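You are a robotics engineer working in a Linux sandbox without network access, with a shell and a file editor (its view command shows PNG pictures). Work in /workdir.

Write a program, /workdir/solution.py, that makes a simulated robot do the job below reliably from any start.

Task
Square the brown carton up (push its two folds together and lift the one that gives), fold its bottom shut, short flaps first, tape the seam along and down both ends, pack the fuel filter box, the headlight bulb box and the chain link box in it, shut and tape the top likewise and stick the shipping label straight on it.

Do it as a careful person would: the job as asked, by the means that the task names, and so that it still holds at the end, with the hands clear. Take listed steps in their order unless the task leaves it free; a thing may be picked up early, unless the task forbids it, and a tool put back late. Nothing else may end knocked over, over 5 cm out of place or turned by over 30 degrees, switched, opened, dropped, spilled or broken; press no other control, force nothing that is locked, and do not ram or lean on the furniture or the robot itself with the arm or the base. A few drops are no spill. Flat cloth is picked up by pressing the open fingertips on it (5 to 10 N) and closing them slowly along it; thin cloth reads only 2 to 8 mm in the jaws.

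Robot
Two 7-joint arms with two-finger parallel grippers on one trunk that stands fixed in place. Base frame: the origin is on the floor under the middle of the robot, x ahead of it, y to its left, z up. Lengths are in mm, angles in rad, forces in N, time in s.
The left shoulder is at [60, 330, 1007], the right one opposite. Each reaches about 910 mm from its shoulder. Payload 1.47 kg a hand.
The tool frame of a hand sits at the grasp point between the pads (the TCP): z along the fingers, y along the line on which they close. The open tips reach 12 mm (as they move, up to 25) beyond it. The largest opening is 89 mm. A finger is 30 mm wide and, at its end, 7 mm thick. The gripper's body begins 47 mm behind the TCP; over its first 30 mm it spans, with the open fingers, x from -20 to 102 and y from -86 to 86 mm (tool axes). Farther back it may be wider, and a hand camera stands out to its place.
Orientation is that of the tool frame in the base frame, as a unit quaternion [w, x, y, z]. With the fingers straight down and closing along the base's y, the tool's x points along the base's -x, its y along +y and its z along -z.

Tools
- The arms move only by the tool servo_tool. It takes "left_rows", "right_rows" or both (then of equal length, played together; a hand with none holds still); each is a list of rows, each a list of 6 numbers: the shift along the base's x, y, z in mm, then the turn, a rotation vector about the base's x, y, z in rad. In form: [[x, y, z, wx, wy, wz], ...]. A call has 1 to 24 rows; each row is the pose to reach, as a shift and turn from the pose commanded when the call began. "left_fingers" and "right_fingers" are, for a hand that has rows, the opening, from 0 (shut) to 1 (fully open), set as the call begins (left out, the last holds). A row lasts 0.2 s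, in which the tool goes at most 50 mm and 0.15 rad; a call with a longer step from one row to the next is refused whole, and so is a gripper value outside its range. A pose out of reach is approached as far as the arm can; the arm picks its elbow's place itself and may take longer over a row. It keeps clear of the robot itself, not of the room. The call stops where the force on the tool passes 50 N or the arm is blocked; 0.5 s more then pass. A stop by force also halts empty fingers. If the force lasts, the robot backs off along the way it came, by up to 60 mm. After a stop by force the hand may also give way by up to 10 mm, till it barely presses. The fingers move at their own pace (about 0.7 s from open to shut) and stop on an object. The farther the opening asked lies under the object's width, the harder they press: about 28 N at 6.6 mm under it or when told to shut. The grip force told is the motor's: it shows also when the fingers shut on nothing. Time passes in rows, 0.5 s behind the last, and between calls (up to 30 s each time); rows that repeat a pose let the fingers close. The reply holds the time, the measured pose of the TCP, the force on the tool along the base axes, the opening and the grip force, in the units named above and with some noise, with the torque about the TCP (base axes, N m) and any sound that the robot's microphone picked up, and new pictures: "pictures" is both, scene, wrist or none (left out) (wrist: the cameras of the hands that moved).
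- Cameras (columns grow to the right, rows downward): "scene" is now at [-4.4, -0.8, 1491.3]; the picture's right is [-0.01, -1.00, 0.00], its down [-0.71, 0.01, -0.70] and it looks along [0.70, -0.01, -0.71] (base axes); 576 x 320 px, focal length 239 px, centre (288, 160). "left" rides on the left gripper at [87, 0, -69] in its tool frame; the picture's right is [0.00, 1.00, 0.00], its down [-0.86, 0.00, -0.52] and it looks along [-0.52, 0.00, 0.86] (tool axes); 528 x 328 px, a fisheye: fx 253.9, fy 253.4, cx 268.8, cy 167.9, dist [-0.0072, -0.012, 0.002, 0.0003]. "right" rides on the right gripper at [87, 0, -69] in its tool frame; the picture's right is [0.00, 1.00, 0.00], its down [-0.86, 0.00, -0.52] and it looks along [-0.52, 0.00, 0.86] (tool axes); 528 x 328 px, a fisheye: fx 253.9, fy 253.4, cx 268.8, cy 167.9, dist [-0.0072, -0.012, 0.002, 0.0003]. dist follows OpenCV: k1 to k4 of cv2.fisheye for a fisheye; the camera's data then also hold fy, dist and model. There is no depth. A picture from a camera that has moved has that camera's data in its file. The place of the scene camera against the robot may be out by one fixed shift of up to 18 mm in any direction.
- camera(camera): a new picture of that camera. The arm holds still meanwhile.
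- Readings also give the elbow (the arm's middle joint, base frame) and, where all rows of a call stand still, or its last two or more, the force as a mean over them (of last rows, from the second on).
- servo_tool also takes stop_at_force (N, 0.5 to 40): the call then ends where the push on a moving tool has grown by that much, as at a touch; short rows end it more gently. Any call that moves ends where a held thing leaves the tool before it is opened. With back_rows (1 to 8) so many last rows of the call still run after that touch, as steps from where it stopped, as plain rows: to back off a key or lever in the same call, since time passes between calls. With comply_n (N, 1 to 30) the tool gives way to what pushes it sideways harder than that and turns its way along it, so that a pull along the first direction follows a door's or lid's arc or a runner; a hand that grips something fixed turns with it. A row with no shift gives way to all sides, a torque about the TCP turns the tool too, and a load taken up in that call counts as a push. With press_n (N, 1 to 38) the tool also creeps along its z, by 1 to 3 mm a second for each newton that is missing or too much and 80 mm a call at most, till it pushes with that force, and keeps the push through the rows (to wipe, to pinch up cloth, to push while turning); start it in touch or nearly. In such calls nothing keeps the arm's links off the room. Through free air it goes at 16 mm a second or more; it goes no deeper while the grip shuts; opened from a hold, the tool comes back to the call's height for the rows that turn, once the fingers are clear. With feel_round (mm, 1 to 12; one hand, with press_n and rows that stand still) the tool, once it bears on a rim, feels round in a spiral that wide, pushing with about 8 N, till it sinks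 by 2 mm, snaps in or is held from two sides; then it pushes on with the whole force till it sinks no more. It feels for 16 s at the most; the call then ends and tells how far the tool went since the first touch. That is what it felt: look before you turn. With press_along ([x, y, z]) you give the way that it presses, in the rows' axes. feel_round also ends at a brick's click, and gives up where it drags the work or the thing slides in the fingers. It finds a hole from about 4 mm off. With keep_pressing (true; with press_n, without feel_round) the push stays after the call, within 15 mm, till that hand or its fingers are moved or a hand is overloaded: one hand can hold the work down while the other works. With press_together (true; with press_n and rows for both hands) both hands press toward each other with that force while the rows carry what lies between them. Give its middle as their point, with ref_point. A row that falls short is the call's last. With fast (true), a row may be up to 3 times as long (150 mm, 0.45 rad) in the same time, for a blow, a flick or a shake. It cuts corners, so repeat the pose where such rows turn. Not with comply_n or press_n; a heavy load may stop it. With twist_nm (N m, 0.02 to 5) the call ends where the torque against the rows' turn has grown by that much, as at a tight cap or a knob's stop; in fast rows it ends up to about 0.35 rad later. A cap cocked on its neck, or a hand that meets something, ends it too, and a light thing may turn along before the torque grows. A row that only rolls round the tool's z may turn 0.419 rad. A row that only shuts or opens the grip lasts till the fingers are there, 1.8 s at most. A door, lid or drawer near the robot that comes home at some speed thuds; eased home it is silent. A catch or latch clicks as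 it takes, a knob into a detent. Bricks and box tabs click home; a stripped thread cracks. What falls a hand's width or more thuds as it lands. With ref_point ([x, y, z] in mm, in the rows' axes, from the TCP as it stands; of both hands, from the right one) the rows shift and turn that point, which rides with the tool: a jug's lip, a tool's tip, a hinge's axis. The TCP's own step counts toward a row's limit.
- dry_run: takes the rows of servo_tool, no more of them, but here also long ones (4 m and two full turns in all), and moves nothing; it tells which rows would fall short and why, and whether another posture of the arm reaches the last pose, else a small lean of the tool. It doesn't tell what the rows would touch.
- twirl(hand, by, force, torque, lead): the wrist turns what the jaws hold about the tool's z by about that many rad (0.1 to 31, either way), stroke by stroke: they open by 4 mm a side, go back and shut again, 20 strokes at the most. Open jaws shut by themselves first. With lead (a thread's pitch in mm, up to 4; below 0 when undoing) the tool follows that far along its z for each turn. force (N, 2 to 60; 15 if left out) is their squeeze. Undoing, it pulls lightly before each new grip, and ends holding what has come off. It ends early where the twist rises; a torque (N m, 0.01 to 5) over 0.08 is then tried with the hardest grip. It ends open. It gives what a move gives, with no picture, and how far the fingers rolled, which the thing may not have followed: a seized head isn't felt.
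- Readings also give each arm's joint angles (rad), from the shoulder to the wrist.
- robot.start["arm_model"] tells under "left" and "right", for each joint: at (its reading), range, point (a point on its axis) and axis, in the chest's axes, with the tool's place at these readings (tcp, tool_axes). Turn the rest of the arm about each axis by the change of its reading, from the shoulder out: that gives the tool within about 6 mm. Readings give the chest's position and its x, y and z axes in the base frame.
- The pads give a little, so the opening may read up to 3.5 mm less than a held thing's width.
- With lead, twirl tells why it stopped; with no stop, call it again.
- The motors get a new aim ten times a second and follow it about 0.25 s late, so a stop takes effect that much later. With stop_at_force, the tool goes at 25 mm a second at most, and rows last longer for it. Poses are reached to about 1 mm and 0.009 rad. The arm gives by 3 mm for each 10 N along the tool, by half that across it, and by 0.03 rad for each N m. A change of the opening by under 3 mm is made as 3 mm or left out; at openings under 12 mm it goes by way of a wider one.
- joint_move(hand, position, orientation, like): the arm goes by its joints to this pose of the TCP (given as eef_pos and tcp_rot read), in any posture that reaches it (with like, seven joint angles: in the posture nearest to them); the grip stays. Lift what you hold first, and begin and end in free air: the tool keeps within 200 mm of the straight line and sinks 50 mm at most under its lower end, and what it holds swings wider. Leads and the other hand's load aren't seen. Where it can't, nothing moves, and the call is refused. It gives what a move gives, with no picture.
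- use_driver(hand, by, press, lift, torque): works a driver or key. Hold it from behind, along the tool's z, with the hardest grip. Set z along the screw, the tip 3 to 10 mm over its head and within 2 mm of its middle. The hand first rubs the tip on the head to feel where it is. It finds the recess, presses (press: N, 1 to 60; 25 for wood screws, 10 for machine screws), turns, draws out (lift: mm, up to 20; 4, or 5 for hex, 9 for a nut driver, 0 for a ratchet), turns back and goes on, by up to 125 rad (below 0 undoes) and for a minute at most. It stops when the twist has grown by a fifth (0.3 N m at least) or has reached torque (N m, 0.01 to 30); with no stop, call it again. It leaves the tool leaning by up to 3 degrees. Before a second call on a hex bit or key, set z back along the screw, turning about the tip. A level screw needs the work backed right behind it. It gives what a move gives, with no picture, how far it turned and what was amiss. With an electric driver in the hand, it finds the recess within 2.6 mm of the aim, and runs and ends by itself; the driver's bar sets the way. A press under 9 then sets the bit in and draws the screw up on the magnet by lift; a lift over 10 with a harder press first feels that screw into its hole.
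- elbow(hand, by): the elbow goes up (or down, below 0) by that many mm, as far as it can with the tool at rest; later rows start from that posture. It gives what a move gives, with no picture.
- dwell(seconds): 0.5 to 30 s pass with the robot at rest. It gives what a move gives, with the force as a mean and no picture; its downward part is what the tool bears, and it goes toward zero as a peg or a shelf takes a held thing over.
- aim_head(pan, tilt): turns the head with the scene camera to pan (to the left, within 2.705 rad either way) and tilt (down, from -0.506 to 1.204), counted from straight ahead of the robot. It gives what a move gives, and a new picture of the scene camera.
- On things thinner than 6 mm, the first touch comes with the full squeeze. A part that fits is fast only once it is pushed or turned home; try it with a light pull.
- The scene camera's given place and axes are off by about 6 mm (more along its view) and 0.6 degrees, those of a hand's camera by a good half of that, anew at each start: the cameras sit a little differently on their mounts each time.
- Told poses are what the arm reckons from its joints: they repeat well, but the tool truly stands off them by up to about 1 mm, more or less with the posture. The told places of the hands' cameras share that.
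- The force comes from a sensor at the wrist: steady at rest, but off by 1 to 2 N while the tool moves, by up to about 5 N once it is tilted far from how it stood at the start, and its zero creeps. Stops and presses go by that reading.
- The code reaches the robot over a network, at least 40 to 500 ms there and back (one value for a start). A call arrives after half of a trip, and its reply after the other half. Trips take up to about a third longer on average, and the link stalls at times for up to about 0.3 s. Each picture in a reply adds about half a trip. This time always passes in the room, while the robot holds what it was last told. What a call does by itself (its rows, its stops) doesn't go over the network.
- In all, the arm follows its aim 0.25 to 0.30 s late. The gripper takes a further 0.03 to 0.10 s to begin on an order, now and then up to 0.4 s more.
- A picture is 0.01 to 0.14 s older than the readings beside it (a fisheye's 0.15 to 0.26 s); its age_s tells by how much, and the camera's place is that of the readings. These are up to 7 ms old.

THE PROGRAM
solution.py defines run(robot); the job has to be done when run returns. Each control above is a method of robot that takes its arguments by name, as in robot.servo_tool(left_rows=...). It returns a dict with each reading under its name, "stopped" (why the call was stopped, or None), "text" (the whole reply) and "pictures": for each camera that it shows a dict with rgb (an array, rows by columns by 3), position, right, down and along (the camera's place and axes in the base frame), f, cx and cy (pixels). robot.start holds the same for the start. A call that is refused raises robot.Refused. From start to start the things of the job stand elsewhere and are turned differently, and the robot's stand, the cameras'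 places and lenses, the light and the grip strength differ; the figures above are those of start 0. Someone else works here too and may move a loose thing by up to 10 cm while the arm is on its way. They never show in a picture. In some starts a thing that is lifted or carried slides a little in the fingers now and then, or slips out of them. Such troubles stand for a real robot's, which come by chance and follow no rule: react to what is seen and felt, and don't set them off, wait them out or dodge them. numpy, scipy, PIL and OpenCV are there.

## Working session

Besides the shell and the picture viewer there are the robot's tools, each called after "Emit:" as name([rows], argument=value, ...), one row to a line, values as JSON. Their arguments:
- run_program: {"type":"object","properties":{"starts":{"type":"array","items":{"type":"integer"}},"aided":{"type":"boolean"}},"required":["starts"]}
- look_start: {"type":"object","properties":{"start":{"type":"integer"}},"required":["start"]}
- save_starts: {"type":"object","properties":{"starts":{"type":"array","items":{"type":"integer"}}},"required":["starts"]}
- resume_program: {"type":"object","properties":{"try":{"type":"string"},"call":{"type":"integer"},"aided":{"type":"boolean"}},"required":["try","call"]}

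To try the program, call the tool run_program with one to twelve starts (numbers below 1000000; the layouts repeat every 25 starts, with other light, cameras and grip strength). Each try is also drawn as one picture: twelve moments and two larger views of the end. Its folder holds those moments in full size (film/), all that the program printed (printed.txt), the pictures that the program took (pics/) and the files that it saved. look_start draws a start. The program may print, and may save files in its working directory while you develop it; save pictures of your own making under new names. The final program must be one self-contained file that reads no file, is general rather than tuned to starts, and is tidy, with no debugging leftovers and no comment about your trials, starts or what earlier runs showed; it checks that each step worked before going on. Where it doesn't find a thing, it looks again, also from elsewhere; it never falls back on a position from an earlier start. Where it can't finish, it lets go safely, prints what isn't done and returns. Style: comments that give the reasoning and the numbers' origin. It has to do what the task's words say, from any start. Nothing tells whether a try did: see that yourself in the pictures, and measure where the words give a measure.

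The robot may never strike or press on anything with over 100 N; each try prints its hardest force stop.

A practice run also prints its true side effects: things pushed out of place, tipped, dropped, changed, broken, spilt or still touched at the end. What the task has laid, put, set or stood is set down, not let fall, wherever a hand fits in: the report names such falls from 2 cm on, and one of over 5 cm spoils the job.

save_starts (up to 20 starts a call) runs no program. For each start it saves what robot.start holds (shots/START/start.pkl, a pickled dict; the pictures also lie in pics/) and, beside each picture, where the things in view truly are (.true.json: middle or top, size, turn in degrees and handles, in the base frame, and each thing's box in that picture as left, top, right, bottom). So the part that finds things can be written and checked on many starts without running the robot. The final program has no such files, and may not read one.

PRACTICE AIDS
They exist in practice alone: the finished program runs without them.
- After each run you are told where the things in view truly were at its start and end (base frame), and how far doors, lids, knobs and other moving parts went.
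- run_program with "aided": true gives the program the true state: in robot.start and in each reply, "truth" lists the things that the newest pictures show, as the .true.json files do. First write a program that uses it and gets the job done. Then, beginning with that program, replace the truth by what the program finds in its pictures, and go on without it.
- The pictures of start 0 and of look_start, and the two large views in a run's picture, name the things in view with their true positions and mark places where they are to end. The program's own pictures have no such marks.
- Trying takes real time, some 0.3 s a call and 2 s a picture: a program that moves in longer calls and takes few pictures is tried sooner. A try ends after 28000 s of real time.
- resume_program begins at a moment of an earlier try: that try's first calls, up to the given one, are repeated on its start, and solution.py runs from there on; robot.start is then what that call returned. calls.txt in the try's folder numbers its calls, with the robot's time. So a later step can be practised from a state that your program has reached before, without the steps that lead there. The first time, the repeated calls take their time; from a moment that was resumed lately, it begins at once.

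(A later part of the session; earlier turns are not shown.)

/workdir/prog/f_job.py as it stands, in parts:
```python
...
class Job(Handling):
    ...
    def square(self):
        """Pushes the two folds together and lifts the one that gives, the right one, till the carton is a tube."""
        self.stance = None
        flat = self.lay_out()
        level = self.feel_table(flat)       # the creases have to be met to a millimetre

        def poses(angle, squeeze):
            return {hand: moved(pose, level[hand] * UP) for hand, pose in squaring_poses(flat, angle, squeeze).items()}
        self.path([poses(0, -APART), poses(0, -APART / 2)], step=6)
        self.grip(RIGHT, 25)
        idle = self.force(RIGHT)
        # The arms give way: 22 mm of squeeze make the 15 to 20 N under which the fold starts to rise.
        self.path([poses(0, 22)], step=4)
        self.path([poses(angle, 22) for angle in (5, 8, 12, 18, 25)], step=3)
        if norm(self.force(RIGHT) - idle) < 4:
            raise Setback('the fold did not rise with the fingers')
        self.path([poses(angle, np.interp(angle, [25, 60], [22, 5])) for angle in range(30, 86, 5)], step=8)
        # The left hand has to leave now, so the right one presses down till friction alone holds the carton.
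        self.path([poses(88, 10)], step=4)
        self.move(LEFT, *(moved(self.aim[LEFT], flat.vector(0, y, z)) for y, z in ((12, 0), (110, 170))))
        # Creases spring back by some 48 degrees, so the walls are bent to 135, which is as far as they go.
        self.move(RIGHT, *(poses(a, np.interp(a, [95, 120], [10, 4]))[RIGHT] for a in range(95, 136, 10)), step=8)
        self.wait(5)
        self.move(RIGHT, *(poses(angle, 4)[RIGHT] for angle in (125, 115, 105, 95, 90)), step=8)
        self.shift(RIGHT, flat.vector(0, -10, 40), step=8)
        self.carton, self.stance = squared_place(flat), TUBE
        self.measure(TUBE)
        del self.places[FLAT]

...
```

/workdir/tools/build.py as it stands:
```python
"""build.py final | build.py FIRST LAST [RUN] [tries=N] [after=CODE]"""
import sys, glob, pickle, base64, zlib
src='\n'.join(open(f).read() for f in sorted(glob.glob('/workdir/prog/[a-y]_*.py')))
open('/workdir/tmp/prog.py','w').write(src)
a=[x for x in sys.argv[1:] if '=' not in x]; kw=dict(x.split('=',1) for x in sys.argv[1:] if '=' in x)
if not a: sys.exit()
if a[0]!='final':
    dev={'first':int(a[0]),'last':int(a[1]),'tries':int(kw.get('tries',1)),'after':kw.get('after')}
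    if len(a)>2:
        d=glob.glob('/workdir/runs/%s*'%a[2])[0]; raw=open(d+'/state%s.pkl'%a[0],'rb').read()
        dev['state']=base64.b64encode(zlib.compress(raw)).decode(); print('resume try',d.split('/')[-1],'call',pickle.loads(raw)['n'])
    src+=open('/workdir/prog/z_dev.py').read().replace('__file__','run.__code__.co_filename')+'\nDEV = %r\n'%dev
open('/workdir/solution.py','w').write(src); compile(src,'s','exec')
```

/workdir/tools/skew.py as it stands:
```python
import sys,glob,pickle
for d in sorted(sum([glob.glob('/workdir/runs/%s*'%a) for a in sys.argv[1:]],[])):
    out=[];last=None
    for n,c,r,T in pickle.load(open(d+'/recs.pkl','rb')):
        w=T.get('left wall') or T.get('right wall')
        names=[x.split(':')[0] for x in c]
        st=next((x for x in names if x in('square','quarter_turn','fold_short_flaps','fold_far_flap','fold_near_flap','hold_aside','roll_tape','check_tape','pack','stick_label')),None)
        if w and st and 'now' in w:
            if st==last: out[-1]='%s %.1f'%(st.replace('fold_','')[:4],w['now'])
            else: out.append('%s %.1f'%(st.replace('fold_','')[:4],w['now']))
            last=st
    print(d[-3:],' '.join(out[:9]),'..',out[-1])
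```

Emit:
run_program(starts=[168,167,147,102], aided=true)

```text
start 168: the program ran to its end; ended at 250 s after 140 calls; force stops 0; side effects: lot carton back bottom is still touched; lot carton front bottom is still touched; picture: runs/073_start168/film.png
truly, at the start (base frame, mm): brown carton middle [536.0, -141.0, 802.0], turned -113.0 degrees; fuel filter box middle [510.0, 107.0, 822.0], turned 170.0 degrees; brown carton inside top [497.0, -124.0, 879.0], turned -113.0 degrees; headlight bulb box middle [589.0, 243.0, 820.0], turned -22.0 degrees; chain link box middle [449.0, 303.0, 814.0], turned -74.0 degrees; shipping label middle [622.0, 90.0, 875.0], turned -90.0 degrees; brown carton back bottom flap middle [397.0, -244.0, 811.0], turned to 0.0 degrees (shut 90.0, open 0.0); brown carton front bottom flap middle [456.0, -107.0, 802.0], turned to -0.0 degrees (shut 90.0, open 0.0); brown carton left bottom flap middle [472.0, -81.0, 808.0], turned to 0.0 degrees (shut 90.0, open 0.0); brown carton back wall middle [476.0, -279.0, 811.0], turned to 178.0 degrees (shut 90.0, open 0.0); brown carton left wall middle [548.0, -114.0, 808.0], turned to 2.0 degrees (shut 90.0, open 0.0); label stand middle [640.0, 90.0, 837.0], turned -90.0 degrees; brown carton back top flap middle [555.0, -313.0, 811.0], turned to 0.0 degrees (shut 90.0, open 0.0); brown carton left top flap middle [623.0, -147.0, 808.0], turned to 0.0 degrees (shut 90.0, open 0.0); brown carton front top flap middle [615.0, -176.0, 802.0], turned to -0.0 degrees (shut 90.0, open 0.0)
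truly, at the end (base frame, mm): brown carton middle [428.0, -176.0, 924.0], turned -90.0 degrees; fuel filter box middle [510.0, 107.0, 822.0], turned 170.0 degrees; brown carton inside top [505.0, -177.0, 966.0], turned -90.0 degrees; headlight bulb box middle [589.0, 243.0, 820.0], turned -22.0 degrees; shipping label middle [622.0, 90.0, 875.0], turned -90.0 degrees; brown carton left bottom flap middle [505.0, -110.0, 968.0], turned to 90.0 degrees (shut 90.0, open 0.0); brown carton left wall middle [506.0, -72.0, 924.0], turned to 88.1 degrees (shut 90.0, open 0.0); brown carton front bottom flap middle [467.0, -176.0, 972.0], turned to 90.3 degrees (shut 90.0, open 0.0); brown carton back bottom flap middle [544.0, -182.0, 972.0], turned to 90.3 degrees (shut 90.0, open 0.0); brown carton back wall middle [582.0, -182.0, 924.0], turned to 91.9 degrees (shut 90.0, open 0.0); brown carton right bottom flap middle [506.0, -248.0, 968.0], turned to 90.0 degrees (shut 90.0, open 0.0); brown carton left top flap middle [506.0, -72.0, 841.0], turned to 0.0 degrees (shut 90.0, open 0.0); brown carton front top flap middle [427.0, -176.0, 838.0], turned to -1.8 degrees (shut 90.0, open 0.0); brown carton back top flap middle [579.0, -182.0, 838.0], turned to 3.9 degrees (shut 90.0, open 0.0); brown carton right wall middle [505.0, -286.0, 924.0], turned to 88.1 degrees (shut 90.0, open 0.0); label stand middle [640.0, 90.0, 837.0], turned -90.0 degrees
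truly, parts that move: brown carton back bottom flap turns from 90 (shut) to 0 (open) degrees: 0 at the start, 0 to 90.3 on the way, 90.3 at the end; brown carton front bottom flap turns from 90 (shut) to 0 (open) degrees: -0 at the start, -0 to 90.3 on the way, 90.3 at the end; brown carton left bottom flap turns from 90 (shut) to 0 (open) degrees: 0 at the start, 0 to 90 on the way, 90 at the end; brown carton back wall turns from 90 (shut) to 0 (open) degrees: 178 at the start, 45 to 178 on the way, 91.9 at the end; brown carton left wall turns from 90 (shut) to 0 (open) degrees: 2 at the start, 2 to 135 on the way, 88.1 at the end; brown carton back top flap turns from 90 (shut) to 0 (open) degrees: 0 at the start, -0.8 to 4.1 on the way, 3.9 at the end; brown carton left top flap turns from 90 (shut) to 0 (open) degrees: 0 at the start, 0 to 0 on the way, 0 at the end; brown carton front top flap turns from 90 (shut) to 0 (open) degrees: -0 at the start, -2.1 to 2.6 on the way, -1.8 at the end

start 167: the program ran to its end; ended at 259 s after 148 calls; force stops 0; side effects: lot carton back bottom is still touched; lot carton front bottom is still touched; picture: runs/073_start167/film.png
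truly, at the start (base frame, mm): fuel filter box middle [576.0, 212.0, 822.0], turned -141.0 degrees; brown carton inside top [533.0, -251.0, 878.0], turned -113.0 degrees; headlight bulb box middle [569.0, 99.0, 820.0], turned -26.0 degrees; chain link box middle [468.0, 0.0, 814.0], turned 165.0 degrees; shipping label middle [672.0, -10.0, 875.0], turned -90.0 degrees; brown carton back bottom flap middle [434.0, -372.0, 811.0], turned to 0.0 degrees (shut 90.0, open 0.0); brown carton right bottom flap middle [425.0, -401.0, 804.0], turned to -0.0 degrees (shut 90.0, open 0.0); brown carton front bottom flap middle [493.0, -234.0, 802.0], turned to 0.0 degrees (shut 90.0, open 0.0); brown carton left bottom flap middle [508.0, -208.0, 808.0], turned to 0.0 degrees (shut 90.0, open 0.0); brown carton back wall middle [513.0, -406.0, 811.0], turned to 178.0 degrees (shut 90.0, open 0.0); brown carton left wall middle [584.0, -240.0, 808.0], turned to 2.0 degrees (shut 90.0, open 0.0); brown carton back top flap middle [592.0, -440.0, 811.0], turned to 0.0 degrees (shut 90.0, open 0.0); label stand middle [690.0, -10.0, 837.0], turned -90.0 degrees; brown carton front top flap middle [651.0, -302.0, 802.0], turned to 0.0 degrees (shut 90.0, open 0.0); brown carton left top flap middle [660.0, -273.0, 808.0], turned to 0.0 degrees (shut 90.0, open 0.0)
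truly, at the end (base frame, mm): brown carton middle [427.0, -207.0, 924.0], turned -90.0 degrees; fuel filter box middle [576.0, 212.0, 822.0], turned -141.0 degrees; brown carton inside top [504.0, -207.0, 966.0], turned -90.0 degrees; headlight bulb box middle [569.0, 99.0, 820.0], turned -26.0 degrees; chain link box middle [468.0, 0.0, 814.0], turned 165.0 degrees; shipping label middle [672.0, -10.0, 875.0], turned -90.0 degrees; brown carton left bottom flap middle [503.0, -139.0, 968.0], turned to 90.0 degrees (shut 90.0, open 0.0); brown carton left wall middle [504.0, -101.0, 924.0], turned to 88.8 degrees (shut 90.0, open 0.0); brown carton front bottom flap middle [465.0, -207.0, 972.0], turned to 90.3 degrees (shut 90.0, open 0.0); brown carton back bottom flap middle [543.0, -209.0, 972.0], turned to 89.9 degrees (shut 90.0, open 0.0); brown carton back wall middle [581.0, -209.0, 924.0], turned to 91.2 degrees (shut 90.0, open 0.0); brown carton right bottom flap middle [505.0, -277.0, 968.0], turned to 90.0 degrees (shut 90.0, open 0.0); brown carton left top flap middle [504.0, -101.0, 841.0], turned to 0.0 degrees (shut 90.0, open 0.0); brown carton front top flap middle [427.0, -207.0, 838.0], turned to -0.6 degrees (shut 90.0, open 0.0); brown carton back top flap middle [579.0, -210.0, 838.0], turned to 2.7 degrees (shut 90.0, open 0.0); brown carton right wall middle [504.0, -315.0, 924.0], turned to 88.8 degrees (shut 90.0, open 0.0)
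truly, parts that move: brown carton back bottom flap turns from 90 (shut) to 0 (open) degrees: 0 at the start, 0 to 90.3 on the way, 89.9 at the end; brown carton right bottom flap turns from 90 (shut) to 0 (open) degrees: -0 at the start, -0 to 90.9 on the way, 90 at the end; brown carton front bottom flap turns from 90 (shut) to 0 (open) degrees: 0 at the start, 0 to 90.3 on the way, 90.3 at the end; brown carton left bottom flap turns from 90 (shut) to 0 (open) degrees: 0 at the start, 0 to 90 on the way, 90 at the end; brown carton back wall turns from 90 (shut) to 0 (open) degrees: 178 at the start, 45 to 178 on the way, 91.2 at the end; brown carton left wall turns from 90 (shut) to 0 (open) degrees: 2 at the start, 2 to 135 on the way, 88.8 at the end; brown carton back top flap turns from 90 (shut) to 0 (open) degrees: 0 at the start, -0.8 to 2.7 on the way, 2.7 at the end; brown carton front top flap turns from 90 (shut) to 0 (open) degrees: 0 at the start, -0.6 to 2.6 on the way, -0.6 at the end

start 147: the program ran to its end; ended at 246 s after 139 calls; force stops 0; side effects: lot carton back bottom is still touched; lot carton front bottom is still touched; picture: runs/073_start147/film.png
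truly, at the start (base frame, mm): fuel filter box middle [423.0, 0.0, 822.0], turned -162.0 degrees; brown carton inside top [444.0, -239.0, 878.0], turned -94.0 degrees; headlight bulb box middle [409.0, 115.0, 820.0], turned 146.0 degrees; chain link box middle [581.0, 135.0, 814.0], turned 180.0 degrees; shipping label middle [556.0, -19.0, 875.0], turned -98.0 degrees; brown carton back bottom flap middle [390.0, -385.0, 811.0], turned to 0.0 degrees (shut 90.0, open 0.0); brown carton front bottom flap middle [400.0, -236.0, 802.0], turned to 0.0 degrees (shut 90.0, open 0.0); brown carton left bottom flap middle [406.0, -206.0, 808.0], turned to 0.0 degrees (shut 90.0, open 0.0); brown carton back wall middle [476.0, -391.0, 811.0], turned to 178.0 degrees (shut 90.0, open 0.0); brown carton left wall middle [489.0, -212.0, 808.0], turned to 2.0 degrees (shut 90.0, open 0.0); brown carton back top flap middle [562.0, -398.0, 811.0], turned to 0.0 degrees (shut 90.0, open 0.0); brown carton left top flap middle [571.0, -218.0, 808.0], turned to 0.0 degrees (shut 90.0, open 0.0); brown carton front top flap middle [573.0, -248.0, 802.0], turned to 0.0 degrees (shut 90.0, open 0.0); label stand middle [574.0, -21.0, 837.0], turned -98.0 degrees
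truly, at the end (base frame, mm): brown carton middle [388.0, -227.0, 924.0], turned -91.0 degrees; fuel filter box middle [423.0, 0.0, 822.0], turned -162.0 degrees; brown carton inside top [465.0, -228.0, 966.0], turned -91.0 degrees; headlight bulb box middle [409.0, 115.0, 820.0], turned 146.0 degrees; chain link box middle [581.0, 135.0, 814.0], turned 180.0 degrees; shipping label middle [556.0, -19.0, 875.0], turned -98.0 degrees; brown carton left bottom flap middle [466.0, -159.0, 968.0], turned to 90.0 degrees (shut 90.0, open 0.0); brown carton left wall middle [467.0, -121.0, 924.0], turned to 89.8 degrees (shut 90.0, open 0.0); brown carton front bottom flap middle [427.0, -227.0, 972.0], turned to 90.3 degrees (shut 90.0, open 0.0); brown carton back bottom flap middle [504.0, -228.0, 972.0], turned to 90.2 degrees (shut 90.0, open 0.0); brown carton back wall middle [542.0, -229.0, 924.0], turned to 90.2 degrees (shut 90.0, open 0.0); brown carton right bottom flap middle [464.0, -296.0, 968.0], turned to 90.0 degrees (shut 90.0, open 0.0); brown carton left top flap middle [467.0, -121.0, 841.0], turned to 0.0 degrees (shut 90.0, open 0.0); brown carton front top flap middle [388.0, -227.0, 838.0], turned to -0.0 degrees (shut 90.0, open 0.0); brown carton back top flap middle [540.0, -229.0, 838.0], turned to 2.5 degrees (shut 90.0, open 0.0); brown carton right wall middle [464.0, -335.0, 924.0], turned to 89.8 degrees (shut 90.0, open 0.0)
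truly, parts that move: brown carton back bottom flap turns from 90 (shut) to 0 (open) degrees: 0 at the start, 0 to 90.3 on the way, 90.2 at the end; brown carton front bottom flap turns from 90 (shut) to 0 (open) degrees: 0 at the start, 0 to 90.3 on the way, 90.3 at the end; brown carton left bottom flap turns from 90 (shut) to 0 (open) degrees: 0 at the start, 0 to 90 on the way, 90 at the end; brown carton back wall turns from 90 (shut) to 0 (open) degrees: 178 at the start, 45 to 178 on the way, 90.2 at the end; brown carton left wall turns from 90 (shut) to 0 (open) degrees: 2 at the start, 2 to 135 on the way, 89.8 at the end; brown carton back top flap turns from 90 (shut) to 0 (open) degrees: 0 at the start, -0.3 to 2.5 on the way, 2.5 at the end; brown carton left top flap turns from 90 (shut) to 0 (open) degrees: 0 at the start, 0 to 0 on the way, 0 at the end; brown carton front top flap turns from 90 (shut) to 0 (open) degrees: 0 at the start, 0 to 2.2 on the way, -0 at the end

start 102: the program ran to its end; ended at 302 s after 131 calls; force stops 0; side effects: lot carton back bottom is still touched; lot carton front bottom is still touched; picture: runs/073_start102/film.png
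truly, at the start (base frame, mm): brown carton middle [550.0, -185.0, 802.0], turned -90.0 degrees; fuel filter box middle [477.0, 179.0, 822.0], turned -147.0 degrees; brown carton inside top [508.0, -185.0, 878.0], turned -90.0 degrees; headlight bulb box middle [433.0, 63.0, 820.0], turned -59.0 degrees; chain link box middle [627.0, 164.0, 814.0], turned -51.0 degrees; shipping label middle [622.0, 40.0, 875.0], turned -90.0 degrees; brown carton left bottom flap middle [468.0, -155.0, 808.0], turned to 0.0 degrees (shut 90.0, open 0.0); brown carton front bottom flap middle [464.0, -185.0, 802.0], turned to 0.0 degrees (shut 90.0, open 0.0); brown carton left wall middle [550.0, -155.0, 808.0], turned to 2.0 degrees (shut 90.0, open 0.0); brown carton back bottom flap middle [464.0, -335.0, 811.0], turned to 0.0 degrees (shut 90.0, open 0.0); brown carton back wall middle [550.0, -335.0, 811.0], turned to 178.0 degrees (shut 90.0, open 0.0); label stand middle [640.0, 40.0, 837.0], turned -90.0 degrees; brown carton left top flap middle [632.0, -155.0, 808.0], turned to 0.0 degrees (shut 90.0, open 0.0); brown carton front top flap middle [636.0, -185.0, 802.0], turned to 0.0 degrees (shut 90.0, open 0.0); brown carton back top flap middle [636.0, -335.0, 811.0], turned to 0.0 degrees (shut 90.0, open 0.0)
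truly, at the end (base frame, mm): brown carton middle [428.0, -179.0, 924.0], turned -90.0 degrees; fuel filter box middle [477.0, 179.0, 822.0], turned -147.0 degrees; brown carton inside top [505.0, -179.0, 966.0], turned -90.0 degrees; headlight bulb box middle [433.0, 63.0, 820.0], turned -59.0 degrees; chain link box middle [627.0, 164.0, 814.0], turned -51.0 degrees; shipping label middle [622.0, 40.0, 875.0], turned -90.0 degrees; brown carton left bottom flap middle [505.0, -111.0, 968.0], turned to 90.0 degrees (shut 90.0, open 0.0); brown carton left wall middle [506.0, -72.0, 924.0], turned to 90.0 degrees (shut 90.0, open 0.0); brown carton front bottom flap middle [466.0, -179.0, 972.0], turned to 90.3 degrees (shut 90.0, open 0.0); brown carton back bottom flap middle [544.0, -179.0, 972.0], turned to 90.0 degrees (shut 90.0, open 0.0); brown carton back wall middle [582.0, -180.0, 924.0], turned to 90.0 degrees (shut 90.0, open 0.0); brown carton right bottom flap middle [504.0, -248.0, 968.0], turned to 90.0 degrees (shut 90.0, open 0.0); brown carton left top flap middle [506.0, -72.0, 841.0], turned to 0.0 degrees (shut 90.0, open 0.0); brown carton front top flap middle [428.0, -179.0, 838.0], turned to -0.3 degrees (shut 90.0, open 0.0); brown carton back top flap middle [580.0, -180.0, 838.0], turned to 3.1 degrees (shut 90.0, open 0.0); brown carton right wall middle [504.0, -286.0, 924.0], turned to 90.0 degrees (shut 90.0, open 0.0)
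truly, parts that move: brown carton left bottom flap turns from 90 (shut) to 0 (open) degrees: 0 at the start, 0 to 90 on the way, 90 at the end; brown carton front bottom flap turns from 90 (shut) to 0 (open) degrees: 0 at the start, 0 to 90.3 on the way, 90.3 at the end; brown carton left wall turns from 90 (shut) to 0 (open) degrees: 2 at the start, 2 to 135 on the way, 90 at the end; brown carton back bottom flap turns from 90 (shut) to 0 (open) degrees: 0 at the start, 0 to 90.3 on the way, 90 at the end; brown carton back wall turns from 90 (shut) to 0 (open) degrees: 178 at the start, 45 to 178 on the way, 90 at the end; brown carton left top flap turns from 90 (shut) to 0 (open) degrees: 0 at the start, 0 to 0 on the way, 0 at the end; brown carton front top flap turns from 90 (shut) to 0 (open) degrees: 0 at the start, -0.3 to 2.8 on the way, -0.3 at the end; brown carton back top flap turns from 90 (shut) to 0 (open) degrees: 0 at the start, -0.7 to 3.2 on the way, 3.1 at the end
```

```bash
cd /workdir; python3 tools/skew.py 073; grep -h "match" runs/073*/log.txt | grep -v "box\|label\|gun\|flat" | cut -c1-70
```

```text
102 squa 91.2 quar 90.7 shor 90.0 far_ 89.7 near 90.0 .. near 90.0
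147 squa 90.4 quar 91.9 shor 90.2 far_ 89.7 near 89.9 .. near 89.9
167 squa 90.6 quar 88.5 shor 89.2 far_ 88.7 near 88.8 .. near 88.8
168 squa 90.3 quar 88.2 shor 88.7 far_ 88.1 near 88.1 .. near 88.1
 # match squared up z157 0.81 509.5,-281.0 0.0 moved 0.0,-4.5
 # match squared up z157 0.81 509.5,-281.8 0.0 moved 0.0,-0.8
 # match standing open z248 0.50 497.7,-307.4 -1.6 moved -11.8,-26.4
 # match standing open z248 0.81 501.5,-180.7 0.4 moved 1.5,-0.7
 # match standing open z248 0.81 501.5,-180.7 0.4 moved 0.0,0.0
 # match with its top shut z176 0.73 504.5,-181.5 -0.4 moved 3.0,-0.7
 # match squared up z157 0.79 470.5,-363.8 -3.5 moved -0.5,-6.7
 # match squared up z157 0.79 470.5,-363.8 -3.5 moved 0.0,0.0
 # match standing open z248 0.47 458.7,-384.1 -2.3 moved -11.8,-20.3
 # match standing open z248 0.81 462.2,-228.5 0.0 moved 2.2,1.5
 # match standing open z248 0.80 462.2,-228.5 0.0 moved 0.0,0.0
 # match with its top shut z176 0.75 464.6,-229.2 -0.8 moved 2.3,-0.7
 # match squared up z157 0.78 504.1,-334.4 -23.2 moved -1.2,-2.8
 # match squared up z157 0.78 504.1,-334.4 -23.2 moved 0.0,0.0
 # match standing open z248 0.38 488.0,-347.7 -21.2 moved -16.0,-13.3
 # match standing open z248 0.79 500.7,-209.2 0.8 moved 0.7,0.8
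 # match standing open z248 0.79 501.5,-209.2 0.8 moved 0.7,0.0
 # match with its top shut z176 0.76 503.7,-209.9 -0.0 moved 2.2,-0.7
 # match squared up z157 0.78 497.1,-242.3 -23.4 moved -0.2,-2.4
 # match squared up z157 0.78 497.1,-242.3 -23.1 moved 0.0,0.0
 # match standing open z248 0.58 477.0,-266.3 -22.6 moved -20.1,-24.0
 # match standing open z248 0.80 500.7,-180.0 0.8 moved 0.7,0.0
 # match standing open z248 0.80 500.7,-180.0 0.8 moved 0.0,0.0
 # match with its top shut z176 0.71 504.5,-182.2 -0.4 moved 3.7,-2.2
```

```bash
cd /workdir; python3 - <<'EOF'
p='prog/f_job.py'; s=open(p).read()
old="        # Creases spring back by some 48 degrees, so the walls are bent to 135, which is as far as they go.\n"
new="        # Creases that are held for 5 s spring back by 45 degrees, so the walls are bent to 135, as far as they go.\n"
assert old in s; open(p,'w').write(s.replace(old,new))
EOF
python3 tools/build.py final; cat prog/a_base.py prog/d_arms.py
```

```text
"""Erects, tapes, packs and labels a shipping carton with two arms.

The flat carton is opened by its folds into a lying tube and stood bottom up. Its flaps are folded and held by the
left hand while the right one rolls the tape gun over them. Two quarter turns set it on its bottom; it is packed,
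shut and taped in the same way, and labelled. Each step is checked by sight, force or sound, and tried again after
a new look if it failed.

Lengths are in mm, forces in N, angles in degrees. A pose is (position, rotation matrix). The carton's axes are
x across the seam (away from the robot), y along the seam (to the left) and z up, from the middle of its four walls.
"""
import contextlib
import itertools
import math
from collections import namedtuple

import cv2
import numpy as np
from numpy.linalg import norm
from scipy.spatial.transform import Rotation


class Setback(Exception):
    """A step did not come out as planned; it may be tried again after a new look."""


# ================================================================ geometry

def V(*values):
    return np.array(values, float)


X, Y, UP = np.eye(3)


def sind(angle):
    return math.sin(math.radians(angle))


def cosd(angle):
    return math.cos(math.radians(angle))


def wrap(angle):
    return (angle + 180) % 360 - 180


def unit(v):
    return v / norm(v)


def heading(v):
    return math.degrees(math.atan2(v[1], v[0]))


def Rx(angle):
    c, s = cosd(angle), sind(angle)
    return V([1, 0, 0], [0, c, -s], [0, s, c])


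def Ry(angle):
    c, s = cosd(angle), sind(angle)
    return V([c, 0, s], [0, 1, 0], [-s, 0, c])


def Rz(angle):
    c, s = cosd(angle), sind(angle)
    return V([c, -s, 0], [s, c, 0], [0, 0, 1])


def turn_between(Ra, Rb):
    """The rotation vector (rad) that takes one orientation to another."""
    return Rotation.from_matrix(Rb @ Ra.T).as_rotvec()


def turned(R, rotation_vector):
    return Rotation.from_rotvec(rotation_vector).as_matrix() @ R


def moved(pose, shift):
    return pose[0] + shift, pose[1]


def blend(a, b, part):
    return a[0] + (b[0] - a[0]) * part, turned(a[1], turn_between(a[1], b[1]) * part)


def ori(azimuth, tilt=0, roll=0):
    """Fingers down, then swung by tilt toward the azimuth. With no roll the camera is on that side."""
    return Rz(azimuth) @ Ry(-tilt) @ np.diag([1., -1., -1.]) @ Rz(roll)


def put(point, R, offset):
    """The pose that brings a point of the tool (offset, in tool axes) to a point of the room."""
    return point - R @ V(*offset), R


class Place(namedtuple('Place', 'p yaw')):
    """Where a thing stands: a point on the table and a turn about the vertical."""

    def at(self, x=0, y=0, z=0):
        return self.p + self.vector(x, y, z)

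    def vector(self, x, y, z):
        return Rz(self.yaw) @ V(x, y, z)

    def shifted(self, x=0, y=0):
        return Place(self.at(x, y), self.yaw)

    def raised(self, z):
        return Place(self.at(z=z), self.yaw)


# ================================================================ the robot (from its description and arm model)

LEFT, RIGHT = HANDS = 'left', 'right'
SIDE = {LEFT: 1, RIGHT: -1}
SHOULDER = {LEFT: V(60, 330, 1007), RIGHT: V(60, -330, 1007)}
OPEN = 89
TIP = 24.6                      # the shut fingertips, beyond the TCP
EDGE, FINGER = 15, 7            # half a finger's width, and its thickness
WRIST, WRIST_OFFSET = 247, 76   # the sixth joint lies this far behind and beside the TCP
CAMERA = V(87, 0, -69)
CAMERA_AXES = {'right': Y, 'down': V(-0.856, 0, -0.517), 'along': V(-0.517, 0, 0.856)}


def tip_reach(gap):
    """The fingers swing on links, so their tips stand out less as they open."""
    return float(np.interp(gap, [0, 30, 45, 60, 75, OPEN], [TIP, 25.3, 24, 21.5, 17.7, 12.5]))


def wrist_place(hand, pose):
    """Where the sixth joint comes to lie: off the tool's axis, toward the shoulder."""
    z = pose[1][:, 2]
    back = pose[0] - WRIST * z
    out = back - SHOULDER[hand]
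    return back - WRIST_OFFSET * unit(out - z * (out @ z))


def in_reach(hand, pose):
    """Upper arm and forearm make 649 mm; 625 leaves the elbow a little bent."""
    return norm(wrist_place(hand, pose) - SHOULDER[hand]) < 625


def leaned_into_reach(hand, pose):
    """The pose, tilted about the TCP as far as it takes to bring the wrist within reach."""
    axis = unit(np.cross(pose[0] - SHOULDER[hand], UP))
    leaned = [(pose[0], turned(pose[1], axis * angle)) for angle in np.arange(0, 1, .05)]
    return next((other for other in leaned if in_reach(hand, other)), pose)


def hand_points(pose, gap):
    """Points on the outside of a gripper."""
    tip, half = tip_reach(gap), gap / 2
    finger = [(half + out, tip - back) for out, back in ((0, 0), (FINGER, 0), (8, 30), (16, 45), (34, 58))]
    knuckle = 52 + .8 * half, -38 - .6 * half
    points = [(x, y, z) for x in (-EDGE, 0, EDGE) for y, z in (*finger, knuckle)]
    points += [(x, y, z) for y in (0, 45) for x, z in ((-20, -47), (20, -47), (-38, -80), (38, -80))]  # body
    points += [(102, 20, -58), (72, 20, -75), (-62, 25, -105), (-62, 25, -145)]                 # camera and plug
    points = V(*points)
    return np.vstack([points, points * [1, -1, 1]]) @ pose[1].T + pose[0]


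# ================================================================ the things (sizes as measured on them)

TABLE = 800
BOARD = 3.5
HALF_L, HALF_W = 105, 75            # the carton's inside; its creases lie on the inner faces
SHORT_HINGE, LONG_HINGE = 44, 48    # from the middle to the creases of the short and the long flaps
FLAP = 76
LID = LONG_HINGE + BOARD            # from the middle to a shut end
RIM = LONG_HINGE + FLAP             # from the middle to an open end
FOLD = HALF_L + HALF_W              # from the middle of the flat carton to either fold
LYING = HALF_W + BOARD              # height of the middle when the carton lies on a long wall
LABEL_HEIGHT = 75                   # the 114 x 76 label lies on a stand, with its near end sticking out

FLAT, GUN, STRAY_GUN, LABEL = 'flat carton', 'tape gun', 'stray tape gun', 'label'
LARGE = FLAT, GUN, STRAY_GUN
Box = namedtuple('Box', 'colour length width height')
BOXES = {'fuel filter box': Box('yellow', 100, 50, 45),
         'headlight bulb box': Box('blue', 85, 45, 40),
         'chain link box': Box('green', 65, 40, 28)}

# The gun lies on its side, with x along its handle toward the nose. It is gripped close to its weight.
GUN_HANDLE = 23                 # its width
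GUN_MIDDLE = 90
GUN_GRIP = V(35, 0, 33)
HUB, HUB_RADIUS = V(130, 27, 52.5), 37.5
ROLLER = V(236, -33, 29.5)
# How the gun sits in the jaws: slid so far toward its nose, and with the hand tilted so much toward it.
Seat = namedtuple('Seat', 'slide tilt')

# An upright block on the table, with its outline widened and rounded off by a radius.
Block = namedtuple('Block', 'place half_x half_y height radius', defaults=[0])


def blocks_of(name, place):
    """The room that a loose thing takes up."""
    if name in BOXES:
        box = BOXES[name]
        return [Block(place, box.length / 2, box.width / 2, box.height)]
    if name == FLAT:
        return [Block(place, RIM, FOLD, 3 * BOARD)]
    if name == LABEL:       # with the column and the foot of its stand
        return [Block(place.shifted(5), 63, 39, LABEL_HEIGHT + 2), Block(place.shifted(18), 55, 55, 15)]
    return [Block(place.shifted(10), 70, 12, 42),               # the gun's handle,
            Block(place.shifted(130, 28), 0, 0, 58, 56),        # roll
            Block(place.shifted(215, -15), 20, 15, 58, 15)]     # and nose


def clearance(points, blocks):
    """The least distance from the points to the blocks; 0 if one is inside."""
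    least = math.inf
    for block in blocks:
        local = (points - block.place.p) @ Rz(block.place.yaw)
        aside = norm(np.maximum(abs(local[:, :2]) - (block.half_x, block.half_y), 0), axis=1) - block.radius
        least = min(least, np.hypot(np.maximum(aside, 0), np.maximum(local[:, 2] - block.height, 0)).min())
    return least


def footprint(place, half_x, half_y):
    """Points over a rectangle on the table, 26 mm apart at most, so that no box can stand between them."""
    xs, ys = (np.linspace(-h, h, int(h / 13) + 2) for h in (half_x, half_y))
    return (xs[:, None, None] * X + ys[None, :, None] * Y).reshape(-1, 3) @ Rz(place.yaw).T + place.p

# ================================================================ moving

# Out of each other's way, and higher than the standing carton.
REST = {LEFT: (V(450, 260, 1130), ori(-30, 25)), RIGHT: (V(450, -560, 1130), ori(20, 25))}

# Joint angles (rad): the usual posture, and those for taping. The right elbow out leaves the last joint its range,
# and the left elbow back lets the right forearm pass.
ELBOW_UP = 0, -.2, 0, 1.7, 0, 1.3, 0
ELBOW_OUT = 2, -.6, -1.65, 1.6, -.55, 1.5, -2
ELBOW_BACK = .95, .6, -.75, 2.2, .7, -.7, -.9

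ARM_GIVE = .6       # mm per N, of an arm pressing down with tilted fingers
MOST_ROWS = 24      # in one call
LADEN = {'step': 30, 'turn': .1}    # the pace with something in the hand, two thirds of the usual one


class Arms:
    """The robot's controls, in absolute poses."""

    def __init__(self, robot):
        self.robot = robot
        self.readings = dict(robot.start)
        self.aim = {hand: self.pose(hand) for hand in HANDS}    # the commanded poses
        self.holding = dict.fromkeys(HANDS)                     # the pose in which to put a held thing back
        self.mount = dict.fromkeys(HANDS, np.zeros(3))          # how far the cameras sit off their told places
        self.cast = dict.fromkeys(HANDS, 0)                     # and how they tint their pictures
        self.pressure = {}                                      # the upward force that a pressing hand should read
        self.heard = ''                                         # all sounds since it was last emptied

    def call(self, control, **arguments):
        reply = getattr(self.robot, control)(**arguments)
        self.readings.update(reply)
        self.heard += str(reply.get('heard', ''))
        for hand in HANDS:
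            if self.holding[hand] and self.gap(hand) < 10:      # half of the thinnest load, the gun's handle
                self.holding[hand], self.aim[hand] = None, self.pose(hand)
                raise Setback(f'the {hand} hand has lost its load')
        return reply

    def pose(self, hand):
        w, x, y, z = self.readings[hand + '_tcp_rot']
        return V(*self.readings[hand + '_eef_pos']), Rotation.from_quat([x, y, z, w]).as_matrix()

    def force(self, hand):
        return V(*self.readings[hand + '_force'])

    def gap(self, hand):
        return self.readings[hand + '_finger_gap']

    def wait(self, seconds=.5):
        self.call('dwell', seconds=seconds)

    def unwind(self, hand, pose, posture=ELBOW_UP):
        """Goes by the joints to a pose; the posture's first angle counts from the pose's direction."""
        x, y, z, w = Rotation.from_matrix(pose[1]).as_quat().tolist()
        swing = -SIDE[hand] * math.radians(heading(pose[0] - SHOULDER[hand]))
        for _ in range(2):
            try:
                self.call('joint_move', hand=hand, position=pose[0].tolist(), orientation=[w, x, y, z],
                          like=[swing + posture[0], *posture[1:]])
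                break
            except self.robot.Refused:      # the joints' way would swing too wide: get nearer first
                self.move(hand, pose)
                self.call('elbow', hand=hand, by=200)
        self.wait()
        self.aim[hand] = self.pose(hand)

    def rows(self, stages, step, turn):
        """The stages, cut into rows of step mm and turn rad at most."""
        rows, last = [], self.aim
        for stage in stages:
            count = math.ceil(max(max(norm(p - last[hand][0]) / step, norm(turn_between(last[hand][1], R)) / turn, 1)
                                  for hand, (p, R) in stage.items()))
            rows += [{hand: blend(last[hand], stage[hand], (i + 1) / count) for hand in stage} for i in range(count)]
            last = stage
        return rows

    def path(self, stages, gaps=None, step=45, turn=.14, touch=None):
        """Takes one hand or both through the stages, each {hand: pose}; the usual pace is just under the robot's most.

        With touch (N) it ends at a contact, and tells whether there was one.
        """
        hands, rows = list(stages[0]), self.rows(stages, step, turn)
        for first in range(0, len(rows), MOST_ROWS):
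            batch = rows[first:first + MOST_ROWS]
            arguments = {'stop_at_force': touch} if touch else {}
            for hand in hands:
                p, R = self.aim[hand]
                arguments[hand + '_rows'] = [np.r_[row[hand][0] - p, turn_between(R, row[hand][1])].tolist()
                                             for row in batch]
                if gaps and not first:
                    arguments[hand + '_fingers'] = gaps[hand] / OPEN
            reply = self.call('servo_tool', **arguments)
            stopped = reply['stopped'] or ('out of reach' in reply['text'] and 'a pose is out of reach')
            if not stopped:
                self.aim.update(batch[-1])
                continue
            self.aim.update({hand: self.pose(hand) for hand in hands})
            if 'left the tool' in stopped and not any(self.holding[hand] for hand in hands):
                # Only card that lay between open fingers has come away: go on from the nearest row.
                done = np.argmin([sum(norm(row[hand][0] - self.aim[hand][0]) for hand in hands) for row in batch])
                return self.path(rows[first + done:], None, step, turn, touch)
            if touch and 'as was asked' in stopped:
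                return True
            raise Setback(stopped)
        return False

    def move(self, hand, *poses, gap=None, **pace):
        return self.path([{hand: pose} for pose in poses], None if gap is None else {hand: gap}, **pace)

    def shift(self, hand, by, **pace):
        return self.move(hand, moved(self.aim[hand], by), **pace)

    def grip(self, hand, gap):
        self.move(hand, self.aim[hand], gap=min(gap, OPEN))

    def travel(self, goals, over, gaps=None, **pace):
        """Takes the hands to {hand: pose}: up to the height over, across, and down."""
        stages = [{}, {}, {}]
        for hand, goal in goals.items():
            if norm(self.force(hand)) < 3 and norm(self.aim[hand][0] - self.pose(hand)[0]) > 5:
                self.aim[hand] = self.pose(hand)        # it has given way, as both hands do at a touch of either
            start, end = (moved(pose, max(over - pose[0][2], 0) * UP) for pose in (self.aim[hand], goal))
            # Half way as seen from the resting hand, so that the wrist never takes the way past its limit.
            rest = REST[hand][1]
            half = turned(rest, (turn_between(rest, start[1]) + turn_between(rest, end[1])) / 2)
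            for stage, pose in zip(stages, (start, ((start[0] + end[0]) / 2, half), end)):
                stage[hand] = leaned_into_reach(hand, pose)
        self.path([*stages, goals], gaps, **pace)

    def rest(self, hand):
        """Takes a hand aside. Its elbow drifts from move to move, and is set right here, in free air."""
        if norm(self.aim[hand][0] - REST[hand][0]) > 5:
            with contextlib.suppress(Setback):      # where the straight way is barred, the joints find another
                self.travel({hand: REST[hand]}, REST[hand][0][2])
            self.unwind(hand, REST[hand])

    def bear(self, hand, pose, newtons, idle=None):
        """Presses down where the pose just touches; tells how far below it the hand came.

        idle is the upward force read in free air, if the hand isn't there now.
        """
        self.pressure[hand] = newtons + (self.force(hand)[2] if idle is None else idle)
        self.move(hand, moved(pose, -ARM_GIVE * newtons * UP), step=8)
        self.keep_bearing(hand)
        return pose[0][2] - self.pose(hand)[0][2]

    def keep_bearing(self, hand):
        """Brings a pressing hand to within 2 N of its force, which is as good as the sensor."""
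        for _ in range(8):
            missing = self.pressure[hand] - self.force(hand)[2]
            if abs(missing) < 2:
                break
            self.shift(hand, -np.clip(ARM_GIVE * missing, -5, 4) * UP)

    def picture(self, hand):
        self.wait()     # the arm is still settling after a move, and a picture is up to 0.26 s old
        pic = self.call('camera', camera=hand)['pictures'][hand]
        return dict(pic, position=V(*pic['position']) + self.pose(hand)[1] @ self.mount[hand], cast=self.cast[hand])

    def calibrate(self, hand, point):
        """Finds how a camera sits, from the open fingertips against three patches of bright table near a point."""
        pics = []
        for shift in (V(0, 70, 250), V(-50, 0, 250), V(0, -70, 250)):
            self.move(hand, (point + shift, ori(0, 45)), gap=OPEN)
            pics.append(self.picture(hand))
        self.mount[hand] = mount_error(pics)
```

```bash
cd /workdir; python3 tools/build.py final; python3 tools/lint.py; cp -r prog prog_v9; cp solution.py final_v9.py; grep -nE "DEV|pickle|truth|open\(|\bstart [0-9]|trial|earlier run" solution.py
```

```text
unused ['run', '_']
undefined ['why'] []
long [] 1721 lines
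```

Emit:
run_program(starts=[173,175,176,177,178,179,180,181,182,183,184,186])

```text
start 173: the program ran to its end; ended at 1037 s after 600 calls; force stops 0; side effects: none; picture: runs/074_start173/film.png
truly, at the start (base frame, mm): brown carton middle [561.0, -171.0, 802.0], turned -88.0 degrees; fuel filter box middle [504.0, 35.0, 822.0], turned -80.0 degrees; brown carton inside top [519.0, -172.0, 878.0], turned -88.0 degrees; headlight bulb box middle [528.0, 128.0, 820.0], turned 176.0 degrees; chain link box middle [550.0, 283.0, 814.0], turned 93.0 degrees; shipping label middle [671.0, 113.0, 875.0], turned -95.0 degrees; brown carton back bottom flap middle [480.0, -324.0, 811.0], turned to 0.0 degrees (shut 90.0, open 0.0); brown carton front bottom flap middle [475.0, -174.0, 802.0], turned to 0.0 degrees (shut 90.0, open 0.0); brown carton left bottom flap middle [478.0, -144.0, 808.0], turned to 0.0 degrees (shut 90.0, open 0.0); brown carton back wall middle [566.0, -321.0, 811.0], turned to 178.0 degrees (shut 90.0, open 0.0); brown carton left wall middle [560.0, -141.0, 808.0], turned to 2.0 degrees (shut 90.0, open 0.0); label stand middle [689.0, 111.0, 837.0], turned -95.0 degrees; brown carton back top flap middle [652.0, -318.0, 811.0], turned to 0.0 degrees (shut 90.0, open 0.0); brown carton left top flap middle [643.0, -138.0, 808.0], turned to 0.0 degrees (shut 90.0, open 0.0); brown carton front top flap middle [648.0, -168.0, 802.0], turned to 0.0 degrees (shut 90.0, open 0.0); red tape gun middle [612.0, -525.0, 829.0], turned 18.0 degrees
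truly, at the end (base frame, mm): brown carton middle [586.0, -180.0, 850.0], turned -91.0 degrees; shipping label middle [538.0, -178.0, 900.0], turned 179.0 degrees; label stand middle [689.0, 111.0, 837.0], turned -95.0 degrees; brown carton left top flap middle [510.0, -111.0, 894.0], turned to 89.7 degrees (shut 90.0, open 0.0); brown carton left wall middle [511.0, -72.0, 850.0], turned to 89.5 degrees (shut 90.0, open 0.0); red tape gun middle [606.0, -528.0, 829.0], turned 17.0 degrees; brown carton front top flap middle [548.0, -179.0, 898.0], turned to 90.0 degrees (shut 90.0, open 0.0); brown carton back top flap middle [470.0, -179.0, 898.0], turned to 89.9 degrees (shut 90.0, open 0.0); brown carton right wall middle [507.0, -286.0, 850.0], turned to 89.5 degrees (shut 90.0, open 0.0); brown carton right top flap middle [508.0, -248.0, 894.0], turned to 89.7 degrees (shut 90.0, open 0.0); brown carton back wall middle [432.0, -178.0, 850.0], turned to 90.5 degrees (shut 90.0, open 0.0)
truly, parts that move: brown carton back bottom flap turns from 90 (shut) to 0 (open) degrees: 0 at the start, 0 to 90.3 on the way, 90 at the end; brown carton front bottom flap turns from 90 (shut) to 0 (open) degrees: 0 at the start, 0 to 90.3 on the way, 90 at the end; brown carton left bottom flap turns from 90 (shut) to 0 (open) degrees: 0 at the start, 0 to 90 on the way, 89.7 at the end; brown carton back wall turns from 90 (shut) to 0 (open) degrees: 178 at the start, 45 to 178 on the way, 90.5 at the end; brown carton left wall turns from 90 (shut) to 0 (open) degrees: 2 at the start, 2 to 135 on the way, 89.5 at the end; brown carton back top flap turns from 90 (shut) to 0 (open) degrees: 0 at the start, -1 to 90.3 on the way, 89.9 at the end; brown carton left top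 flap turns from 90 (shut) to 0 (open) degrees: 0 at the start, 0 to 90 on the way, 89.7 at the end; brown carton front top flap turns from 90 (shut) to 0 (open) degrees: 0 at the start, -1.1 to 90.3 on the way, 90 at the end
The carton is packed, taped and labelled.

start 175: the program ran to its end; ended at 1240 s after 689 calls; force stops 0; side effects: none; picture: runs/074_start175/film.png
truly, at the start (base frame, mm): brown carton middle [658.0, -162.0, 802.0], turned -97.0 degrees; fuel filter box middle [599.0, 229.0, 822.0], turned 31.0 degrees; brown carton inside top [616.0, -157.0, 878.0], turned -97.0 degrees; headlight bulb box middle [574.0, 91.0, 820.0], turned 75.0 degrees; chain link box middle [738.0, 246.0, 814.0], turned -139.0 degrees; shipping label middle [673.0, 78.0, 875.0], turned -91.0 degrees; brown carton left bottom flap middle [580.0, -122.0, 808.0], turned to 0.0 degrees (shut 90.0, open 0.0); brown carton front bottom flap middle [572.0, -152.0, 802.0], turned to 0.0 degrees (shut 90.0, open 0.0); brown carton back bottom flap middle [554.0, -300.0, 811.0], turned to 0.0 degrees (shut 90.0, open 0.0); brown carton left wall middle [662.0, -133.0, 808.0], turned to 2.0 degrees (shut 90.0, open 0.0)
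truly, at the end (base frame, mm): brown carton middle [626.0, -179.0, 850.0], turned -90.0 degrees; shipping label middle [583.0, -180.0, 900.0], turned -180.0 degrees; brown carton left top flap middle [549.0, -110.0, 894.0], turned to 89.7 degrees (shut 90.0, open 0.0); label stand middle [691.0, 78.0, 837.0], turned -91.0 degrees; brown carton left wall middle [549.0, -72.0, 850.0], turned to 90.0 degrees (shut 90.0, open 0.0); red tape gun middle [667.0, -567.0, 829.0], turned 23.0 degrees; brown carton back top flap middle [510.0, -179.0, 898.0], turned to 90.0 degrees (shut 90.0, open 0.0); brown carton front top flap middle [588.0, -179.0, 898.0], turned to 90.0 degrees (shut 90.0, open 0.0); brown carton back wall middle [472.0, -178.0, 850.0], turned to 90.0 degrees (shut 90.0, open 0.0); brown carton right wall middle [548.0, -286.0, 850.0], turned to 90.0 degrees (shut 90.0, open 0.0); brown carton right top flap middle [549.0, -248.0, 894.0], turned to 89.7 degrees (shut 90.0, open 0.0)
truly, parts that move: brown carton left bottom flap turns from 90 (shut) to 0 (open) degrees: 0 at the start, 0 to 90 on the way, 89.7 at the end; brown carton front bottom flap turns from 90 (shut) to 0 (open) degrees: 0 at the start, 0 to 90.3 on the way, 90 at the end; brown carton back bottom flap turns from 90 (shut) to 0 (open) degrees: 0 at the start, 0 to 90.3 on the way, 90 at the end; brown carton left wall turns from 90 (shut) to 0 (open) degrees: 2 at the start, 2 to 135 on the way, 90 at the end; brown carton back wall turns from 90 (shut) to 0 (open) degrees: 178 at the start, 45 to 178 on the way, 90 at the end; brown carton back top flap turns from 90 (shut) to 0 (open) degrees: 0 at the start, -1.1 to 90.3 on the way, 90 at the end; brown carton left top flap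 turns from 90 (shut) to 0 (open) degrees: 0 at the start, 0 to 90 on the way, 89.7 at the end; brown carton front top flap turns from 90 (shut) to 0 (open) degrees: 0 at the start, -1.4 to 90.3 on the way, 90 at the end
Could not tape the bottom: the tape gun has slid in the jaws
The carton is packed, taped and labelled.

start 176: the program ran to its end; ended at 1132 s after 600 calls; force stops 0; side effects: none; picture: runs/074_start176/film.png
truly, at the start (base frame, mm): fuel filter box middle [482.0, 37.0, 822.0], turned -139.0 degrees; brown carton inside top [558.0, -157.0, 878.0], turned -115.0 degrees; headlight bulb box middle [470.0, 201.0, 820.0], turned -16.0 degrees; chain link box middle [681.0, 206.0, 814.0], turned -151.0 degrees; shipping label middle [655.0, 67.0, 875.0], turned -78.0 degrees; brown carton back bottom flap middle [454.0, -274.0, 811.0], turned to 0.0 degrees (shut 90.0, open 0.0); brown carton right bottom flap middle [445.0, -303.0, 804.0], turned to -0.0 degrees (shut 90.0, open 0.0); brown carton back wall middle [533.0, -310.0, 811.0], turned to 178.0 degrees (shut 90.0, open 0.0); label stand middle [673.0, 71.0, 837.0], turned -78.0 degrees; brown carton front bottom flap middle [517.0, -138.0, 802.0], turned to 0.0 degrees (shut 90.0, open 0.0); brown carton left bottom flap middle [534.0, -112.0, 808.0], turned to 0.0 degrees (shut 90.0, open 0.0); brown carton left wall middle [608.0, -147.0, 808.0], turned to 2.0 degrees (shut 90.0, open 0.0); brown carton back top flap middle [611.0, -347.0, 811.0], turned to 0.0 degrees (shut 90.0, open 0.0); brown carton front top flap middle [674.0, -211.0, 802.0], turned to 0.0 degrees (shut 90.0, open 0.0); brown carton left top flap middle [683.0, -182.0, 808.0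], turned to 0.0 degrees (shut 90.0, open 0.0)
truly, at the end (base frame, mm): brown carton middle [575.0, -191.0, 850.0], turned -91.0 degrees; shipping label middle [531.0, -193.0, 900.0], turned 179.0 degrees; label stand middle [673.0, 71.0, 837.0], turned -78.0 degrees; brown carton left top flap middle [500.0, -121.0, 894.0], turned to 89.7 degrees (shut 90.0, open 0.0); brown carton left wall middle [500.0, -83.0, 850.0], turned to 89.6 degrees (shut 90.0, open 0.0); red tape gun middle [633.0, -566.0, 829.0], turned 10.0 degrees; brown carton front top flap middle [537.0, -190.0, 898.0], turned to 90.0 degrees (shut 90.0, open 0.0); brown carton left bottom flap middle [500.0, -121.0, 805.0], turned to 89.7 degrees (shut 90.0, open 0.0); brown carton back top flap middle [460.0, -190.0, 898.0], turned to 90.0 degrees (shut 90.0, open 0.0); brown carton right wall middle [497.0, -297.0, 850.0], turned to 89.6 degrees (shut 90.0, open 0.0); brown carton right top flap middle [497.0, -259.0, 894.0], turned to 89.7 degrees (shut 90.0, open 0.0); brown carton back wall middle [422.0, -189.0, 850.0], turned to 90.4 degrees (shut 90.0, open 0.0)
truly, parts that move: brown carton back bottom flap turns from 90 (shut) to 0 (open) degrees: 0 at the start, 0 to 90.3 on the way, 90 at the end; brown carton right bottom flap turns from 90 (shut) to 0 (open) degrees: -0 at the start, -0 to 90.2 on the way, 89.7 at the end; brown carton back wall turns from 90 (shut) to 0 (open) degrees: 178 at the start, 45 to 178 on the way, 90.4 at the end; brown carton front bottom flap turns from 90 (shut) to 0 (open) degrees: 0 at the start, 0 to 90.3 on the way, 90 at the end; brown carton left bottom flap turns from 90 (shut) to 0 (open) degrees: 0 at the start, 0 to 90.1 on the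 way, 89.7 at the end; brown carton left wall turns from 90 (shut) to 0 (open) degrees: 2 at the start, 2 to 135 on the way, 89.6 at the end; brown carton back top flap turns from 90 (shut) to 0 (open) degrees: 0 at the start, -0.5 to 90.3 on the way, 90 at the end; brown carton front top flap turns from 90 (shut) to 0 (open) degrees: 0 at the start, -0.7 to 90.3 on the way, 90 at the end
Could not pack the fuel filter box: the left hand has lost its load
The carton is packed, taped and labelled.

start 177: the program ran to its end; ended at 1526 s after 869 calls; force stops 0; side effects: none; picture: runs/074_start177/film.png
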